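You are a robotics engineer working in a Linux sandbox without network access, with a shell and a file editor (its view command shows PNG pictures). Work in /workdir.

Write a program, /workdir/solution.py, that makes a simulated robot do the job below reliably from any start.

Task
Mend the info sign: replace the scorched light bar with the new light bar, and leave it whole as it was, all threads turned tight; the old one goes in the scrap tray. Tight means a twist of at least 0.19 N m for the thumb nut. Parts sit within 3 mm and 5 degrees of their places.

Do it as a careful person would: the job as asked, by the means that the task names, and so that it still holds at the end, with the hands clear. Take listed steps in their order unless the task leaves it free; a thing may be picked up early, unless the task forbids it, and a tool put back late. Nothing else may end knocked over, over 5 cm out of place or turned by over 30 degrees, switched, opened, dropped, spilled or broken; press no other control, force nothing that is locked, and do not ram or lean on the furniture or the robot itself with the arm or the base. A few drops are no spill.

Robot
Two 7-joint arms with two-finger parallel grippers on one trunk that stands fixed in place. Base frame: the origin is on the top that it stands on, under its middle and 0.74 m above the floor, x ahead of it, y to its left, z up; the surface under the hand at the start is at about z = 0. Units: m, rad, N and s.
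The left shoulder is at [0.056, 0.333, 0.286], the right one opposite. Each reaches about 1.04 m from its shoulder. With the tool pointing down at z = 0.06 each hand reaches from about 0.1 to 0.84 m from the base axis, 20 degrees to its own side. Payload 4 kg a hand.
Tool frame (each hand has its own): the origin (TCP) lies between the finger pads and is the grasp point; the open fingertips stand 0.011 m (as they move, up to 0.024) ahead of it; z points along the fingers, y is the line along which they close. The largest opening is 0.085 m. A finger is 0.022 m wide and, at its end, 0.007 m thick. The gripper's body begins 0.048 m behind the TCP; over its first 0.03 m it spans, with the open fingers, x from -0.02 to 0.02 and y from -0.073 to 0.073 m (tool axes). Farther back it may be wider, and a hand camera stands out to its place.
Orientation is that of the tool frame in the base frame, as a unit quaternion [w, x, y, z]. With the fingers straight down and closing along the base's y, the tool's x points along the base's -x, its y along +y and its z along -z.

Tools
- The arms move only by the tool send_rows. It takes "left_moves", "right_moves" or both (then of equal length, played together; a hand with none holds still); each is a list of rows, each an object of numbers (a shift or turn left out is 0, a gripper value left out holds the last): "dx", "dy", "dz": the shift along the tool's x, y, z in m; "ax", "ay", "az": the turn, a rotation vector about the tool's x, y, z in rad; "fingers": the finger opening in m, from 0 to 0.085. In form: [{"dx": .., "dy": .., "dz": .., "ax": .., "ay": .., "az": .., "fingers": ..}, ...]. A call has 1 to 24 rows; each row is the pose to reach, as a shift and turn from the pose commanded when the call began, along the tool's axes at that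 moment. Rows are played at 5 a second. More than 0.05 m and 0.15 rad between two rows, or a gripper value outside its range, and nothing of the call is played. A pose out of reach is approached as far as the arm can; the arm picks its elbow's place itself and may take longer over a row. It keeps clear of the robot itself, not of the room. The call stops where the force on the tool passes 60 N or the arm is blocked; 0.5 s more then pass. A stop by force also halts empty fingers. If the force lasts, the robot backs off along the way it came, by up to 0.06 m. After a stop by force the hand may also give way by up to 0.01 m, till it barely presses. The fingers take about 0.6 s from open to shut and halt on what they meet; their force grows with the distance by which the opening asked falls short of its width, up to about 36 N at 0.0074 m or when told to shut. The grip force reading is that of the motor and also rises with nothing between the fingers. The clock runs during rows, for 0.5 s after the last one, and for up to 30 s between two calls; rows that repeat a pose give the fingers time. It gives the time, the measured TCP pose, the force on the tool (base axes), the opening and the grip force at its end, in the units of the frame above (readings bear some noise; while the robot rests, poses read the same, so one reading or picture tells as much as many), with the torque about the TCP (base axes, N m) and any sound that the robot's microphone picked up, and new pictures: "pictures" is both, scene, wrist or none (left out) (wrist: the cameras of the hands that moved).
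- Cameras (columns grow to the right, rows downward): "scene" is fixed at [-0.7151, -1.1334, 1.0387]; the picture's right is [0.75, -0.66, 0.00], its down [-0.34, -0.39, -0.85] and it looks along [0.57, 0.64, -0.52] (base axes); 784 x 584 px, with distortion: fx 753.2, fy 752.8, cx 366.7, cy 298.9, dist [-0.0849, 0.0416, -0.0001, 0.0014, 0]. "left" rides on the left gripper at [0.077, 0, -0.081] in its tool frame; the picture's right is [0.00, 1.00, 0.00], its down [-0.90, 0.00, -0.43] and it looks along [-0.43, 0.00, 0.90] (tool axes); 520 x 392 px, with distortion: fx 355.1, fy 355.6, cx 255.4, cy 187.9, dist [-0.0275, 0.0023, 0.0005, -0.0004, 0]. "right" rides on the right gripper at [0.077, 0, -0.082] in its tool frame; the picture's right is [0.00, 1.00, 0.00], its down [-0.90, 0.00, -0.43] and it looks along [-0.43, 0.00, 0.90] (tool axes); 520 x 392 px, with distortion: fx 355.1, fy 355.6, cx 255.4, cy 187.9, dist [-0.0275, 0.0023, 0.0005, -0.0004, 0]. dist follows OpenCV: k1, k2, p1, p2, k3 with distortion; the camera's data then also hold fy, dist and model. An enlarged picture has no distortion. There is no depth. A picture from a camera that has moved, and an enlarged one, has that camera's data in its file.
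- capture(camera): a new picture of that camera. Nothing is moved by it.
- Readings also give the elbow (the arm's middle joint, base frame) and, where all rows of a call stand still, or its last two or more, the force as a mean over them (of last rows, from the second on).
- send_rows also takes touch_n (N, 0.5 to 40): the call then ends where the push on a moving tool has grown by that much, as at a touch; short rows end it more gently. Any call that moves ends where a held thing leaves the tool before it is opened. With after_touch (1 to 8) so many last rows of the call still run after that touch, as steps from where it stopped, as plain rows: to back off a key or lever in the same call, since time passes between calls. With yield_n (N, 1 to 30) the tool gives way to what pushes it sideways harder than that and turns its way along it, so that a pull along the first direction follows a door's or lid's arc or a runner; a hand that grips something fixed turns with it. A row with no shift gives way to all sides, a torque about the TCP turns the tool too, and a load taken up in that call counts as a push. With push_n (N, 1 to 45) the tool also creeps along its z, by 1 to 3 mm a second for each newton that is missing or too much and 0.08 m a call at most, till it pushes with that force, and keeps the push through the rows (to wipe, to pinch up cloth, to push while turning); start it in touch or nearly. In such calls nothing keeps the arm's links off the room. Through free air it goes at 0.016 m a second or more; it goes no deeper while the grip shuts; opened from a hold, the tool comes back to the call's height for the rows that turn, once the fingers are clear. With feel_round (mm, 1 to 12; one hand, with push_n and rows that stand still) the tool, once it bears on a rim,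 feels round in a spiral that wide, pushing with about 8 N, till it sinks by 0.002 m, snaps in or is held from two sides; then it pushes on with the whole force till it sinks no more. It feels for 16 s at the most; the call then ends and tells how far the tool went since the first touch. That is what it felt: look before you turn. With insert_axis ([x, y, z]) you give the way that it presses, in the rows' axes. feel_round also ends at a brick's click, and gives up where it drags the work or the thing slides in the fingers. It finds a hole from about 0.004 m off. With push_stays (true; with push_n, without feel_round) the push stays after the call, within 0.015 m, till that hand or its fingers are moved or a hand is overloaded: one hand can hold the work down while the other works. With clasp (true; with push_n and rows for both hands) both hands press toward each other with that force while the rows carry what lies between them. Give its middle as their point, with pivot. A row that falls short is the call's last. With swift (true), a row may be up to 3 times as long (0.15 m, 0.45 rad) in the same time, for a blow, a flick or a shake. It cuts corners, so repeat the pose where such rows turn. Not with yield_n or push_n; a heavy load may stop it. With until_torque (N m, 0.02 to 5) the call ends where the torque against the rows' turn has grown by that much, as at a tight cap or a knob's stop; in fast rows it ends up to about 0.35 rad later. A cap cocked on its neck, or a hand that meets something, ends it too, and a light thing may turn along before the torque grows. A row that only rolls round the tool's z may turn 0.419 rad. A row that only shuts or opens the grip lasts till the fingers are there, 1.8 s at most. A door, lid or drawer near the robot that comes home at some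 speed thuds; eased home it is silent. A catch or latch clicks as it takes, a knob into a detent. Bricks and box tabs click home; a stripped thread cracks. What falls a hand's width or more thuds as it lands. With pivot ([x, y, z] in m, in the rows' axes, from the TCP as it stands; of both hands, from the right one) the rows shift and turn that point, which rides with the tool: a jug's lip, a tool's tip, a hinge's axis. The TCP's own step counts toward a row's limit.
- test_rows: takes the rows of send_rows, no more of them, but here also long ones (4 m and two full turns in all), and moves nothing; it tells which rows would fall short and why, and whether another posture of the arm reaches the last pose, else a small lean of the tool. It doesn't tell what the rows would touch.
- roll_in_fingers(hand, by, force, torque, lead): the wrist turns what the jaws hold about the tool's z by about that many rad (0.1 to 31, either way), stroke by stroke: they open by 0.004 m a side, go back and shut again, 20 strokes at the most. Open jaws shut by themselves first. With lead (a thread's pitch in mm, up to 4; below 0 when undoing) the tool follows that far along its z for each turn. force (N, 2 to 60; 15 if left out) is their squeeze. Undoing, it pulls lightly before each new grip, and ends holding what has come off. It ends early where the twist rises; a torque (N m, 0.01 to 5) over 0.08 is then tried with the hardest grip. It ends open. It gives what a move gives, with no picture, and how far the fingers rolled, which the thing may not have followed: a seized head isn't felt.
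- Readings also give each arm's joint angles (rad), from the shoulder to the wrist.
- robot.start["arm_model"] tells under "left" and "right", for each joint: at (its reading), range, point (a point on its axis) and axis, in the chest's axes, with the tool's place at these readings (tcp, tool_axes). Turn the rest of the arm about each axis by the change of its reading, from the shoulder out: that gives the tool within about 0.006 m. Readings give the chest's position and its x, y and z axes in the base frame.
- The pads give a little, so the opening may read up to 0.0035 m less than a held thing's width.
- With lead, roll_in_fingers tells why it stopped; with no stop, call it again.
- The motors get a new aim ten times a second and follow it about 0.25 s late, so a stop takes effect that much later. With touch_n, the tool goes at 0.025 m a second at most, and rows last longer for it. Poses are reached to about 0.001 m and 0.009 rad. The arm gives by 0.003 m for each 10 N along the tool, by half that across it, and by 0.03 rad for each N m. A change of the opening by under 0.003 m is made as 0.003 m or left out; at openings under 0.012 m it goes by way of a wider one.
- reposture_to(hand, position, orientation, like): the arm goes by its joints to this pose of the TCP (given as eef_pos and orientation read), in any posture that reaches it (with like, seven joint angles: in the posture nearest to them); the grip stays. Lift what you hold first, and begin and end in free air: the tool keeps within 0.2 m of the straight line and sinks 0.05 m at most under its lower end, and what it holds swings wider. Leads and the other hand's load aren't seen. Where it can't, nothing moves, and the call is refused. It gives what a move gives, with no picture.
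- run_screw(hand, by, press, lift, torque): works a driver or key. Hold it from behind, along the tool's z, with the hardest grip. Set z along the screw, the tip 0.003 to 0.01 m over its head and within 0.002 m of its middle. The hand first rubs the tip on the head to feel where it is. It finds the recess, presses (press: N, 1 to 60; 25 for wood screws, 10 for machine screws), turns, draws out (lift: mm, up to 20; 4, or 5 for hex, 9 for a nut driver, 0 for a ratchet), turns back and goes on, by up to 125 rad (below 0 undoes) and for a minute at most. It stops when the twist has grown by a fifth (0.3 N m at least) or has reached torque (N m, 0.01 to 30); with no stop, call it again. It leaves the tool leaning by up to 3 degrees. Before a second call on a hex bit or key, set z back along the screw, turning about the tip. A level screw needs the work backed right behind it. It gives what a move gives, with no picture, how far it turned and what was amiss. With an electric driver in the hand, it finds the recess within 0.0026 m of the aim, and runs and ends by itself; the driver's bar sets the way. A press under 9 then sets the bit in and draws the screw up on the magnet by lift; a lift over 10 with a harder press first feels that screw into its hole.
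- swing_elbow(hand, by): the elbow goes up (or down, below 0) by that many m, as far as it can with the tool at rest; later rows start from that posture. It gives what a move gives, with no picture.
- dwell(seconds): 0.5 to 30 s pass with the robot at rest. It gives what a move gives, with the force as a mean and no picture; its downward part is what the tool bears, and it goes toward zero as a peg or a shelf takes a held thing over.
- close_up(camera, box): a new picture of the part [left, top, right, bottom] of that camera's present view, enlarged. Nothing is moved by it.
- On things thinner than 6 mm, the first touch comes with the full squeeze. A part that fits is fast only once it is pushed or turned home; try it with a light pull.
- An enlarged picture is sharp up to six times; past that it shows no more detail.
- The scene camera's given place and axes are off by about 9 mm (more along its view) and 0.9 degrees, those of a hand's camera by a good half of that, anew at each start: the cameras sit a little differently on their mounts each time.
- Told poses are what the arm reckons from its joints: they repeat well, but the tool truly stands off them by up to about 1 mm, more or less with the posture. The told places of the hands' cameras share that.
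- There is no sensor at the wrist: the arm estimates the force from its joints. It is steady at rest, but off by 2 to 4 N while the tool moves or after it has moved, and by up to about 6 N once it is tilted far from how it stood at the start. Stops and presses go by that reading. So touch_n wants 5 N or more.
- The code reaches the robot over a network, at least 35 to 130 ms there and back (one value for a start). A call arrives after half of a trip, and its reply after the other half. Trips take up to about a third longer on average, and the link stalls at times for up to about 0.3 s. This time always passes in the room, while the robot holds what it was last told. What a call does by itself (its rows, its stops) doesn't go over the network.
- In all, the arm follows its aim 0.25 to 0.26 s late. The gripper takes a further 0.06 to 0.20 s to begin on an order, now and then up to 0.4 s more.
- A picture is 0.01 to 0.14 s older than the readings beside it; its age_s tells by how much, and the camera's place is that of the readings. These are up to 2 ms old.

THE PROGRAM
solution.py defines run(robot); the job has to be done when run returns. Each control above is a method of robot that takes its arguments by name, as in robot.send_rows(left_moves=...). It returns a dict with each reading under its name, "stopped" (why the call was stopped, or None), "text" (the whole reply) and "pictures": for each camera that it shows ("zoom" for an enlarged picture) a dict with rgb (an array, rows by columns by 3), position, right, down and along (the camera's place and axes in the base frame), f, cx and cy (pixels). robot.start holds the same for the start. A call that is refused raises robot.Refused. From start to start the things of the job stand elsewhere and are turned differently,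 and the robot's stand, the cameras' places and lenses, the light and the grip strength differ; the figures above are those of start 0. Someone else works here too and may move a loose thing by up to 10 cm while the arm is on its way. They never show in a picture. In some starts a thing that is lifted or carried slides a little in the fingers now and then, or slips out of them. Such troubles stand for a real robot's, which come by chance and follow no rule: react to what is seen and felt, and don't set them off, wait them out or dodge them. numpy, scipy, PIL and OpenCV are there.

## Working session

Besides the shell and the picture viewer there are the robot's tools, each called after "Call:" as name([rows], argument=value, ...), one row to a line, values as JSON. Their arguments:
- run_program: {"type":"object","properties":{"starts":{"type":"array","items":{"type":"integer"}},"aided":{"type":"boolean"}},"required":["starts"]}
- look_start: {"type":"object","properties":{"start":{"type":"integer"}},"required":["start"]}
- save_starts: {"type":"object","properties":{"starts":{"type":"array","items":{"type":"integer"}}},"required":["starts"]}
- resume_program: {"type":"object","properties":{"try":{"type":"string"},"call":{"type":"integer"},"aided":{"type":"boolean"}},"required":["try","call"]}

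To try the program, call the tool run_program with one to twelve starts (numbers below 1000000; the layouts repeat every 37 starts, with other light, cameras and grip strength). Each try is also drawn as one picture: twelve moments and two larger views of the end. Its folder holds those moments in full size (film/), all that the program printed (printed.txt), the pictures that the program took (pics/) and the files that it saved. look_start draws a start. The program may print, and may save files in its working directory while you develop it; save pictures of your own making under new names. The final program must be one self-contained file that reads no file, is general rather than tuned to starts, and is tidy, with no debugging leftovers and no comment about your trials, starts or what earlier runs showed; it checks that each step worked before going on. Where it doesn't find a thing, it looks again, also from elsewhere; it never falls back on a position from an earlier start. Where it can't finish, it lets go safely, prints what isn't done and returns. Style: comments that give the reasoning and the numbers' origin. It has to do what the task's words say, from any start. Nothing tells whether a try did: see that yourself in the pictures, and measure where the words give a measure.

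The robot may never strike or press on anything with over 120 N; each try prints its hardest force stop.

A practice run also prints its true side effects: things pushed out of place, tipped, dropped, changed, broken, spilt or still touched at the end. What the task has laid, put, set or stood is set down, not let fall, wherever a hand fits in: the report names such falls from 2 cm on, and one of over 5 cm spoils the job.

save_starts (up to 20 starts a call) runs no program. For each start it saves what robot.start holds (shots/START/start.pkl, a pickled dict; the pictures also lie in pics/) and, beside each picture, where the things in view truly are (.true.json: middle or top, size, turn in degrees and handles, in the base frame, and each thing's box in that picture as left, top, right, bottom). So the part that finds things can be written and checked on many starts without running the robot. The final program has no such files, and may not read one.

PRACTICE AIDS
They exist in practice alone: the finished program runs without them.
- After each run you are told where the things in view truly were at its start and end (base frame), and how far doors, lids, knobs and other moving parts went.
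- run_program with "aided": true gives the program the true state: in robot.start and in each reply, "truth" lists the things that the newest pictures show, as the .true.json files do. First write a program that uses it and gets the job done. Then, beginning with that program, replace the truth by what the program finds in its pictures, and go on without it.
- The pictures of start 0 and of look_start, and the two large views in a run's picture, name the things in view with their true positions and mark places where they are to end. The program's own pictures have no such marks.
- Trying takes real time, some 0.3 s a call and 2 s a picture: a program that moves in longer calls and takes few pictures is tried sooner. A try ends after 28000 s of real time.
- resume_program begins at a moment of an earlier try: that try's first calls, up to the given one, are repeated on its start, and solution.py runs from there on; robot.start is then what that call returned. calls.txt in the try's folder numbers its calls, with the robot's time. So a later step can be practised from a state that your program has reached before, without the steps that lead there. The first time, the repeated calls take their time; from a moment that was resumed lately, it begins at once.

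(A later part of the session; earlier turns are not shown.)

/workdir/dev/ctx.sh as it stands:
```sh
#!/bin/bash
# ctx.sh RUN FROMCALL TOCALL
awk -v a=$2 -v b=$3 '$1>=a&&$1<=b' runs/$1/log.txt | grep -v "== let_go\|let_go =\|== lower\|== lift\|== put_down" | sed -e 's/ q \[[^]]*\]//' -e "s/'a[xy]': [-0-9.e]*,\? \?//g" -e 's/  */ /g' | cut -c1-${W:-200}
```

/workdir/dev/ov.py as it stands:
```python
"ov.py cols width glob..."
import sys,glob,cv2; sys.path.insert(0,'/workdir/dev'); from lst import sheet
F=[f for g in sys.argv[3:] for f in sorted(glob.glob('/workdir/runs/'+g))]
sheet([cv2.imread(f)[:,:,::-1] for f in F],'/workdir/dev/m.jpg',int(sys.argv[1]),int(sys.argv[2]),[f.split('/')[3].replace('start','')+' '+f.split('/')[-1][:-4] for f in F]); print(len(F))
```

```bash
cd /workdir; W=220 dev/ctx.sh 042_start5 451 690 | grep -v " repo \| swin " | cut -c1-200 | head -150
```

```text
 456 952.8 == identify thumb nut 
 456 952.8 guesses (152.9 567.1 3.7 | -0.00 0.00 -0.00) s0.77 n110 (-15.2 444.2 0.0 | -0.00 -0.00 0.00) s0.27 n55 (-19.3 468.6 0.1 | -0.00 -0.00 0.00) s0.27 n55 (120.4 315.3 -3.6 | 0.00 0.00 0.00) s0.
 465 971.9 top_brightness 0.13 [-1. -0.05 0.01]
 465 971.9 top_brightness 0.99 [ 1. 0.05 -0.01]
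 465 971.9 recognise_nut (146.0 567.3 12.5 | -57.29 -0.00 92.82) tilt 91 z-axis [ 1. 0.05 -0.01] s1.00 n110 TRUE [154. 568.] z-5 y93.0 t90
 465 971.9 == turn_nut thumb nut
 465 971.9 == choose thumb nut 
 465 971.9 choose = 0.6088 left (-0.0 15.5 15.8 | 0.00 -28.65 -90.00) (120.0 710.0 8.0 | 57.30 -0.00 -120.00)
 465 971.9 == close_in left thumb nut 
 468 977.2 L send 2x{'dx': 0.0323, 'dz': 0.0565, 'az': 0.0021} -> (168.9 568.2 62.9 | 0.03 -28.88 -177.03) F [ 0.7 0.6 -2.5] Tz 0.16 w 0.0851 
 470 978.5 L send 1x{'fingers': 0.037} -> (169.0 568.0 62.9 | -0.07 -28.78 -177.51) F [-0.1 2.1 -1.9] Tz 0.28 w 0.0367 
 471 980.4 L send 1x{'dx': 0.0178, 'dy': -0.0004, 'dz': 0.0297, 'az': -0.0045} {'touch_n': 8} -> (169.6 568.7 28.4 | -0.21 -28.47 -176.92) F [ 1.2 1.7 -0.9] Tz 0.27 w 0.0367 
 472 981.6 L send 1x{'fingers': 0.0} -> (169.3 568.4 28.3 | -0.21 -28.47 -176.92) F [ 1.3 1.7 -1. ] Tz 0.3 w 0.0248 
 473 982.8 L send 1x{'dx': -0.0079, 'dy': -0.0001, 'dz': -0.0139} {'touch_n': 8} -> (169.7 568.9 44.6 | -0.24 -28.47 -176.80) F [ 0.9 1.7 -3. ] Tz 0.0 w 0.0248 
 474 983.8 L send 2x{'dx': -0.0341, 'dy': -0.0003, 'dz': -0.0596} -> (170.0 569.4 113.7 | -0.21 -28.37 -176.92) F [ 1.6 2.9 -2.8] Tz 0.13 w 0.0248 
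 478 997.3 L send 2x{'dx': -0.0557, 'dy': 0.0004, 'dz': 0.0319, 'az': -0.0047} {'touch_n': 8} -> (106.2 717.4 35.7 | 0.05 49.72 150.55) F [-0.5 -3.9 1.6] Tz 0.59 w 0.0248 
 480 999.8 L send 14x{'dx': -0.0237, 'dz': 0.0136} {'touch_n': 6} -> (106.3 717.4 23.6 | 0.05 49.72 150.55) F [ 0. -4.4 3.7] Tz 0.51 w 0.0248 STOP stopped in row 9 (left hand): the force on the tool c
 480 999.8 lower = 0.0003
 481 1000.7 L send 1x{'fingers': 0.037} -> (106.3 717.4 23.5 | 0.05 49.72 150.55) F [ 0.2 -4.4 3.6] Tz 0.52 w 0.0367 
 482 1001.5 L send 1x{'dx': 0.0304, 'dz': -0.0174} -> (106.2 717.5 58.7 | 0.13 49.68 150.67) F [-1. -3. 1.] Tz 0.2 w 0.0367 
 483 1002.9 L send 1x{'fingers': 0.085} -> (106.4 717.3 58.4 | 0.20 49.74 150.67) F [ 0.9 -2.9 3.8] Tz 0.12 w 0.0851 
 485 1003.9 L send 2x{'dx': 0.0564, 'dy': 0.0002, 'dz': -0.0323} -> (105.9 717.9 123.8 | 0.23 49.69 150.67) F [ 1.7 -3.8 1.4] Tz 0.15 w 0.0851 
 486 1003.9 == find thumb nut
 493 1026.6 == identify thumb nut 
 493 1026.6 guesses (118.9 709.6 2.3 | -0.00 -0.00 0.00) s0.90 n165 (-103.4 912.9 -0.2 | -0.00 -0.00 0.00) s0.27 n82 (198.4 788.0 -6.6 | 0.00 -0.00 0.00) s0.22 n165 (-83.7 702.0 1.8 | 0.00 0.00 -0.00)
 501 1046.4 top_brightness 1.00 [-0. 0. 1.]
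 501 1046.4 top_brightness 0.70 [ 0. -0. -1.]
 501 1046.4 recognise_nut (120.5 709.2 0.2 | -0.00 -0.00 -0.00) tilt 0 z-axis [-0. 0. 1.] s1.00 n110 TRUE [120. 710.] z0 y118.0 t0
 501 1046.4 == screw_on thumb nut
 501 1046.4 == plan_strokes thumb nut
 501 1046.4 plan_strokes = right -4.3545 -1.1545
 501 1046.4 == start_thread right thumb nut 
 501 1046.4 == choose thumb nut 
 501 1046.4 choose = inf 
 501 1046.4 == choose thumb nut 
 501 1046.4 choose = 0.7244 left (0.0 -0.0 33.5 | 0.00 -0.00 135.00) (440.0 10.0 0.0 | 0.00 -0.00 0.00)
 501 1046.4 == close_in left thumb nut 
 504 1055.6 measure thumb nut (120.2 709.7 0.0 | -0.00 -0.00 -0.00) d [-0.3 0.46 0.02 -0. -0. 0. ] s0.91 n55 fits 1 TRUE [120. 710.] z0 y118.0 t0
 505 1056.7 L send 2x{'dx': -0.0002, 'dy': -0.0002, 'dz': 0.065, 'az': 0.0014} -> (120.8 709.2 68.3 | -0.30 0.12 135.08) F [-0.7 -0.3 -0.1] Tz -0.03 w 0.0851 
 506 1056.7 measure thumb nut (120.4 709.0 0.0 | -0.00 -0.00 -0.00) d [ 0.26 -0.68 0.02 -0. -0. -0. ] s1.00 n55 fits 1 TRUE [120. 710.] z0 y118.0 t0
 507 1057.9 L send 1x{'fingers': 0.037} -> (120.3 709.6 68.6 | -0.41 0.08 135.08) F [ 0. -1. 0.9] Tz -0.05 w 0.0367 
 508 1059.9 L send 1x{'dx': 0.0005, 'dy': 0.0006, 'dz': 0.0351, 'az': 0.0014} {'touch_n': 8} -> (120.2 708.6 33.0 | 0.21 0.09 135.08) F [-0.2 0. 0.7] Tz 0.03 w 0.0367 
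 509 1060.9 L send 1x{'fingers': 0.0} -> (120.3 708.5 33.2 | 0.07 -0.47 135.08) F [ 1.8 -0.2 1.4] Tz 0.03 w 0.0245 
 510 1062.2 L send 1x{'dx': -0.0001, 'dz': -0.017} {'touch_n': 8} -> (120.5 708.7 51.0 | 0.07 -0.47 135.08) F [ 0.5 3.7 -1.3] Tz -0.15 w 0.0245 
 511 1063.1 L send 2x{'dx': -0.0005, 'dy': 0.0001, 'dz': -0.0672} -> (120.1 709.2 118.4 | 0.07 -0.47 135.08) F [ 0.3 -0.5 -0.9] Tz -0.01 w 0.0245 
 512 1066.8 TROUBLE the thumb nut slipped out of the fingers
 513 1068.3 L send 1x{'fingers': 0.008} -> (464.9 502.8 118.7 | 0.18 -0.42 135.08) F [-0.6 0.5 1.7] Tz -0.01 w 0.0079 
 514 1069.7 L send 1x{'fingers': 0.085} -> (465.4 502.3 118.6 | 0.18 -0.42 135.08) F [-0.2 0.4 1.6] Tz -0.02 w 0.0851 
 514 1069.7 == find thumb nut
 521 1090.7 == identify thumb nut 
 521 1090.7 guesses (420.4 504.2 5.0 | -0.00 -0.00 -0.00) s0.85 n165 (229.0 327.8 35.0 | 0.00 -0.00 0.00) s0.42 n95 (288.1 289.2 33.7 | 0.00 -0.00 0.00) s0.28 n85 (639.1 262.7 0.5 | -0.00 0.00 -0.00) 
 529 1111.4 top_brightness 0.02 [-0. 0. 1.]
 529 1111.4 top_brightness 0.70 [ 0. -0. -1.]
 529 1111.4 recognise_nut (421.5 503.0 17.0 | -0.00 -0.00 37.79) tilt 180 z-axis [ 0. -0. -1.] s1.00 n110 TRUE [420. 504.] z0 y77.0 t180
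 529 1111.4 == turn_nut thumb nut
 529 1111.4 == choose thumb nut 
 529 1111.4 choose = 0.2546 left (-0.0 11.0 20.3 | 0.00 -28.65 -90.00) (420.0 510.0 12.5 | 57.30 -0.00 180.00)
 529 1111.4 == close_in left thumb nut 
 532 1118.5 L send 2x{'dx': 0.032, 'dy': 0.0001, 'dz': 0.0566, 'az': -0.0022} -> (427.8 494.5 63.2 | -0.05 -28.74 127.67) F [1.2 1.2 0.8] Tz 0.19 w 0.0851 
 534 1119.8 L send 1x{'fingers': 0.037} -> (427.7 494.6 63.4 | -0.00 -28.61 127.67) F [1.2 1.2 0.7] Tz 0.19 w 0.0373 
 535 1121.7 L send 1x{'dx': 0.0181, 'dy': -0.0003, 'dz': 0.0301, 'az': -0.0019} {'touch_n': 8} -> (427.8 494.6 28.1 | -0.05 -28.74 127.67) F [-0.1 0.6 -0.4] Tz 0.19 w 0.0373 
 536 1122.9 L send 1x{'fingers': 0.0} -> (428.5 493.7 28.2 | 0.01 -28.66 128.20) F [ 0.4 -0.7 1. ] Tz 0.06 w 0.0248 
 537 1124.1 L send 1x{'dx': -0.008, 'dz': -0.0139} {'touch_n': 8} -> (428.5 494.0 44.9 | 0.01 -28.66 128.20) F [-1.3 0.9 -0.8] Tz -0.28 w 0.0248 
 538 1125.1 L send 2x{'dx': -0.0342, 'dz': -0.0591} -> (427.9 494.5 112.6 | 0.11 -28.62 128.20) F [-0.8 1.7 -0.5] Tz -0.05 w 0.0248 
 542 1137.3 L send 2x{'dx': -0.0526, 'dy': -0.0011, 'dz': 0.0302, 'az': 0.0024} {'touch_n': 8} -> (420.5 530.5 35.9 | 0.54 49.64 90.28) F [ 1.4 -2.4 -3.7] Tz -0.2 w 0.0248 
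 544 1139.7 L send 14x{'dx': -0.0232, 'dy': -0.0003, 'dz': 0.0134} {'touch_n': 6} -> (420.4 530.3 24.8 | 0.51 49.63 90.37) F [ 2.6 -1.4 -2.8] Tz -0.34 w 0.0245 STOP stopped in row 9 (left hand): the f
 544 1139.7 lower = 0.0007
 545 1140.7 L send 1x{'fingers': 0.037} -> (420.4 530.3 24.9 | 0.54 49.64 90.28) F [ 2.6 -1.4 -2.3] Tz -0.35 w 0.0373 
 546 1141.5 L send 1x{'dx': 0.0303, 'dy': 0.0003, 'dz': -0.0175} -> (419.5 530.1 60.9 | 0.29 49.52 90.19) F [-0.9 -2.1 -4.3] Tz -0.16 w 0.0373 
 547 1142.7 L send 1x{'fingers': 0.085} -> (419.7 530.5 60.1 | 0.29 49.52 90.19) F [ 1.9 -2.1 -2.3] Tz -0.27 w 0.0851 
 549 1143.9 L send 2x{'dx': 0.0562, 'dy': 0.0003, 'dz': -0.0327} -> (420.2 530.8 125.5 | 0.33 49.54 90.28) F [ 1. -3. -4.4] Tz -0.35 w 0.0851 
 550 1143.9 == find thumb nut
 557 1168.8 == identify thumb nut 
 557 1168.8 guesses (421.8 509.7 4.8 | -0.00 0.00 0.00) s0.85 n165 (328.0 301.1 33.8 | 0.00 0.00 0.00) s0.49 n65 (226.0 328.3 33.3 | 0.00 -0.00 -0.00) s0.33 n102 (194.2 275.1 40.0 | 0.00 -0.00 -0.00) 
 565 1191.8 top_brightness 0.06 [-0. 1. -0.01]
 565 1191.8 top_brightness 0.98 [ 0. -1. 0.01]
 565 1191.8 recognise_nut (422.6 518.3 12.6 | -57.29 -0.00 -179.94) tilt 90 z-axis [ 0. -1. 0.01] s1.00 n110 TRUE [421. 510.] z-5 y0.0 t90
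 565 1191.8 == turn_nut thumb nut
 565 1191.8 == choose thumb nut 
 565 1191.8 choose = 0.2542 left (-0.0 15.5 15.8 | 0.00 -28.65 -90.00) (420.0 510.0 8.0 | 57.30 -0.00 180.00)
 565 1191.8 == close_in left thumb nut 
 568 1197.8 L send 2x{'dx': 0.0326, 'dy': 0.0003, 'dz': 0.0564, 'az': -0.0013} -> (422.5 495.5 62.6 | 0.11 -28.65 90.17) F [ 0.6 -0.6 1.4] Tz 0.03 w 0.0851 
 570 1199.3 L send 1x{'fingers': 0.037} -> (422.6 494.4 62.8 | 0.11 -28.65 90.17) F [1. 0.1 2. ] Tz 0.06 w 0.0367 
 571 1201.3 L send 1x{'dx': 0.0169, 'dy': -0.0001, 'dz': 0.0301, 'az': 0.001} {'touch_n': 8} -> (422.3 495.8 28.2 | 0.19 -28.58 90.17) F [-0.5 1.1 2. ] Tz 0.08 w 0.0367 
 572 1202.4 L send 1x{'fingers': 0.0} -> (422.0 495.5 28.2 | -0.30 -28.87 90.25) F [-0.2 -0.4 3. ] Tz 0.08 w 0.0245 
 573 1203.6 L send 1x{'dx': -0.0081, 'dy': -0.0001, 'dz': -0.0138} {'touch_n': 8} -> (422.4 495.3 44.4 | -0.30 -28.87 90.25) F [-0.9 0.1 1.8] Tz -0.23 w 0.0245 
 574 1204.6 L send 2x{'dx': -0.0347, 'dy': -0.0004, 'dz': -0.0594} -> (422.2 495.5 113.6 | 0.00 -28.65 90.00) F [0.8 0. 0.8] Tz -0.04 w 0.0245 
 578 1215.8 L send 2x{'dx': -0.0558, 'dy': 0.0003, 'dz': 0.0319, 'az': 0.0024} {'touch_n': 8} -> (419.1 525.8 35.4 | 0.24 49.48 90.56) F [-0.1 -0.5 -3.4] Tz 0.05 w 0.0245 
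 580 1218.2 L send 14x{'dx': -0.0238, 'dy': -0.0001, 'dz': 0.0139} {'touch_n': 6} -> (418.8 526.4 23.3 | 0.14 49.48 90.00) F [ 0.1 -3.1 -1.3] Tz 0.01 w 0.0245 STOP stopped in row 9 (left hand): the fo
 580 1218.2 lower = 0.0005
 581 1219.4 L send 1x{'fingers': 0.037} -> (418.8 526.3 23.2 | 0.14 49.48 90.00) F [ 0. -2.8 -2. ] Tz 0.03 w 0.0364 
 582 1220.1 L send 1x{'dx': 0.0302, 'dy': 0.0001, 'dz': -0.0176} -> (419.1 526.4 58.5 | 0.14 49.37 90.00) F [ 2.3 -2.2 -3. ] Tz -0.44 w 0.0364 
 583 1221.3 L send 1x{'fingers': 0.085} -> (419.2 526.2 58.4 | 0.14 49.37 90.00) F [ 2.1 -2.3 -3.1] Tz -0.43 w 0.0848 
 585 1222.3 L send 2x{'dx': 0.056, 'dy': 0.0002, 'dz': -0.033} -> (418.3 526.4 123.8 | 0.14 49.37 90.00) F [ 1.3 -1.2 -2.8] Tz -0.21 w 0.0848 
 586 1222.3 == find thumb nut
 593 1247.4 == identify thumb nut 
 593 1247.4 guesses (418.0 510.4 2.6 | 0.00 -0.00 0.00) s0.95 n165 (329.8 304.4 38.1 | 0.00 0.00 0.00) s0.52 n66 (225.8 327.4 32.2 | -0.00 -0.00 -0.00) s0.40 n100 (194.3 275.7 39.9 | 0.00 -0.00 0.00) 
 601 1269.2 top_brightness 1.01 [-0. 0. 1.]
 601 1269.2 top_brightness 0.70 [ 0. -0. -1.]
 601 1269.2 recognise_nut (419.2 509.9 0.5 | -0.00 -0.00 0.00) tilt 0 z-axis [-0. 0. 1.] s1.00 n110 TRUE [419. 511.] z0 y-50.0 t0
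 601 1269.2 == screw_on thumb nut
 601 1269.2 == plan_strokes thumb nut
 601 1269.2 plan_strokes = right -4.3545 -1.1545
 601 1269.2 == start_thread right thumb nut 
 601 1269.2 == choose thumb nut 
 601 1269.2 choose = inf 
 601 1269.2 == choose thumb nut 
 601 1269.2 choose = 0.51 left (-0.0 -0.0 33.5 | 0.00 -0.00 90.00) (360.0 -10.0 0.0 | 0.00 -0.00 0.00)
 601 1269.2 == close_in left thumb nut 
 604 1279.9 measure thumb nut (419.5 510.0 -0.0 | 0.00 0.00 0.00) d [ 0.27 0.14 -0.01 0. 0. 0. ] s1.00 n55 fits 1 TRUE [419. 511.] z0 y-50.0 t0
 605 1281.0 L send 2x{'dz': 0.0653, 'az': -0.0028} -> (419.6 509.7 68.3 | -0.00 -0.00 89.92) F [ 0.1 0.7 -1.3] Tz 0.1 w 0.0848 
 606 1281.0 measure thumb nut (419.3 509.5 -0.0 | 0.00 -0.00 0.00) d [-0.21 -0.46 -0.04 0. -0. 0. ] s1.00 n55 fits 1 TRUE [419. 511.] z0 y-50.0 t0
 607 1282.5 L send 1x{'fingers': 0.037} -> (418.9 509.9 68.9 | 0.00 0.00 90.32) F [ 0.5 -0.1 1.3] Tz 0.04 w 0.0373 
 608 1284.5 L send 1x{'dx': 0.0004, 'dy': -0.0004, 'dz': 0.0354, 'az': 0.0057} {'touch_n': 8} -> (419.3 509.6 33.4 | 0.00 0.00 89.84) F [ 0.8 -0.3 2.6] Tz 0.07 w 0.0373 
 609 1285.6 L send 1x{'fingers': 0.0} -> (419.3 509.6 33.7 | 0.00 0.00 89.84) F [ 0.7 -0.6 3.3] Tz 0.05 w 0.0245 
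 610 1286.9 L send 1x{'dz': -0.017} {'touch_n': 8} -> (419.7 509.8 50.2 | 0.00 0.00 89.84) F [ 0.6 -1.5 -0.4] Tz -0.12 w 0.0245 
 611 1288.0 L send 2x{'dz': -0.0685} -> (419.5 509.2 119.2 | 0.00 0.00 89.84) F [ 0.6 -0.5 0.7] Tz -0.02 w 0.0245 
 614 1293.3 check_hold thumb nut (360.5 -10.5 84.6 | 0.00 0.16 0.00) d [ 1.18 -0.3 -0.12 -0. 0. -0. ] s1.00 n31 fits 1 TRUE [360. -9.] z85 y-50.0 t0
 615 1296.9 L send 2x{'dx': -0.0005, 'dy': 0.0004, 'dz': 0.0726, } {'touch_n': 8} -> (359.4 -9.5 45.9 | 0.08 0.08 89.84) F [-0.8 0.1 2.2] Tz 0.11 w 0.0245 
 616 1296.9 check_hold thumb nut (360.4 -9.5 12.0 | -0.08 0.08 0.00) d [-0.15 0.47 -0.06 -0. 0. 0. ] s1.00 n31 fits 1 TRUE [360. -8.] z12 y-50.0 t0
 617 1299.6 L send 14x{'dz': 0.027} {'touch_n': 6} -> (359.8 -9.7 33.6 | 0.08 0.08 89.84) F [0.3 3.3 0.5] Tz 0.13 w 0.0245 STOP stopped in row 10 (left hand): the force on the tool changed by as much 
 617 1299.6 lower = -0.0003
 618 1300.8 L send 1x{'fingers': 0.037} -> (359.7 -9.7 33.5 | 0.16 0.00 89.84) F [0.3 2. 1.4] Tz 0.11 w 0.0373 
 619 1301.5 L send 1x{'dy': 0.0001, 'dz': -0.035} -> (359.2 -9.4 69.0 | -0.00 0.16 89.84) F [-0.2 0.5 1. ] Tz -0.06 w 0.0373 
 620 1302.7 L send 1x{'fingers': 0.085} -> (359.3 -9.5 68.6 | 0.08 0.08 89.84) F [1. 0.9 1.5] Tz -0.02 w 0.0851 
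 622 1303.8 L send 2x{'dx': 0.0001, 'dy': 0.0001, 'dz': -0.065} -> (359.2 -9.3 134.0 | -0.00 0.16 89.84) F [ 0.5 -0.7 1.7] Tz -0.12 w 0.0851 
 623 1303.8 measure thumb nut (360.4 -9.4 -0.0 | 0.00 0.00 0.00) d [-0.43 0.21 -0.03 0. 0. 0. ] s1.00 n110 fits 1 TRUE [360. -8.] z0 y-50.0 t0
 623 1303.8 == choose thumb nut 
 623 1303.8 choose = 0.2115 right (-0.0 -0.0 33.5 | 0.00 -0.00 90.00) (205.2 303.7 45.2 | 0.03 0.04 55.28)
 623 1303.8 == close_in right thumb nut 
 628 1319.5 measure thumb nut (360.0 -8.2 -0.0 | 0.00 0.00 0.00) d [-0.32 1.23 -0. 0. 0. -0. ] s1.00 n55 fits 1 TRUE [360. -8.] z0 y-50.0 t0
 629 1320.6 R send 2x{'dx': -0.0015, 'dy': 0.0007, 'dz': 0.0648, } -> (359.9 -8.0 68.4 | 0.16 -0.32 90.00) F [-1.9 -2.4 -1.3] Tz -0.12 w 0.0851 
 630 1320.6 measure thumb nut (359.8 -8.7 -0.0 | 0.00 -0.00 -0.00) d [-0.21 -0.48 -0.03 0. -0. -0. ] s1.00 n55 fits 1 TRUE [360. -8.] z0 y-50.0 t0
 631 1321.9 R send 1x{'fingers': 0.037} -> (359.8 -8.2 68.7 | 0.08 -0.24 90.00) F [-2.4 -2.6 -1. ] Tz -0.13 w 0.0373 
 632 1323.8 R send 1x{'dx': 0.0006, 'dy': -0.0001, 'dz': 0.0352, } {'touch_n': 8} -> (359.3 -8.8 33.6 | -0.24 0.08 90.00) F [-0.9 -2. -0.9] Tz -0.04 w 0.0373 
 633 1324.8 R send 1x{'fingers': 0.0} -> (359.2 -8.8 33.5 | -0.24 0.08 90.00) F [-0.8 -1.8 -0.9] Tz -0.04 w 0.0245 
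 634 1326.0 R send 1x{'dy': -0.0001, 'dz': -0.017} {'touch_n': 8} -> (359.7 -8.3 50.3 | -0.24 0.08 90.00) F [-2.7 -2. -0.4] Tz 0.01 w 0.0245 
 635 1327.0 R send 2x{'dx': 0.0001, 'dy': -0.0003, 'dz': -0.0682} -> (360.0 -9.1 119.5 | -0.24 0.08 90.00) F [-0.5 -1.4 -1.2] Tz -0.09 w 0.0245 
 638 1337.2 check_hold thumb nut (206.2 303.6 90.1 | 0.11 -0.01 -156.43) d [-1.21 0.5 -0.05 -0. -0. -0. ] s0.87 n30 fits 1 TRUE [206. 303.] z90 y157.0 t1
 638 1337.2 measure sign (324.5 221.5 -0.2 | -0.06 0.06 -34.70) d [-0.1 0.37 -0.22 -0.06 0.06 0.03] s0.97 n151 fits 1 TRUE [324. 221.] z0 y-34.0 t0
 639 1339.1 R send 1x{'dx': 0.0007, 'dy': -0.0005, 'dz': 0.0242, 'az': -0.0054} {'touch_n': 8} -> (204.8 304.1 98.9 | -0.25 -0.03 -65.92) F [-2.4 -1.9 0.8] Tz -0.03 w 0.0245 
 640 1339.1 check_hold thumb nut (205.8 302.8 65.3 | 0.11 -0.01 -155.92) d [ 0.21 0.89 -0.07 -0. 0. -0. ] s1.00 n29 fits 1 TRUE [205. 303.] z65 y157.0 t1
 640 1339.1 measure sign (324.6 221.0 0.0 | -0.05 0.03 -34.72) d [ 0.38 -0.3 0.04 -0.05 0.03 -0.02] s0.98 n97 fits 1 TRUE [324. 221.] z0 y-34.0 t0
 641 1340.0 R send 1x{'dx': 0.0008, 'dy': 0.0001, 'dz': 0.0031, 'az': 0.0039} -> (204.4 305.5 96.5 | -0.28 0.64 -65.92) F [-2.4 -1.9 0.6] Tz -0.05 w 0.0245 
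 642 1341.0 R send 1x{'dx': -0.0007, 'dy': -0.0001, 'dz': 0.0027, 'az': 0.0039} -> (204.5 304.3 93.3 | -0.54 -0.22 -66.33) F [-0.9 -2. -1.2] Tz 0.02 w 0.0245 
 643 1341.8 R send 1x{'dx': 0.0005, 'dy': 0.0003, 'dz': 0.0015, 'az': -0.0033} -> (204.8 305.1 91.6 | 0.00 -0.00 -66.33) F [-1.4 -1.5 -0.7] Tz 0.02 w 0.0245 
 644 1342.6 R send 1x{'dx': -0.0001, 'dy': -0.0003, 'dz': 0.0018, 'az': -0.0033} -> (204.9 304.5 90.4 | -0.54 0.20 -65.76) F [ 0.5 -1.6 -1.6] Tz -0.15 w 0.0245 
 645 1344.1 R send 14x{'dx': -0.0001, 'dy': 0.0002, 'dz': 0.0266} {'touch_n': 6} -> (205.0 305.3 87.9 | -0.54 0.20 -65.76) F [-1.7 -2.1 0.7] Tz -0.1 w 0.0245 STOP stopped in row 5 (right hand): the fo
 645 1344.1 lower = 0.0091
 645 1344.1 == ease_in right 
```

```bash
cd /workdir; ls runs/042_start5/ov | sed -n 1,200p | grep -E "^04[23]"; python dev/ov.py 2 780 '042_start5/ov/043[13]_check*'
```

```text
0421_measure_thumbnut.jpg
0423_measure_thumbnut.jpg
0431_check_hold_thumbnut.jpg
0431_measure_sign.jpg
0433_check_hold_thumbnut.jpg
0433_measure_sign.jpg
2
```

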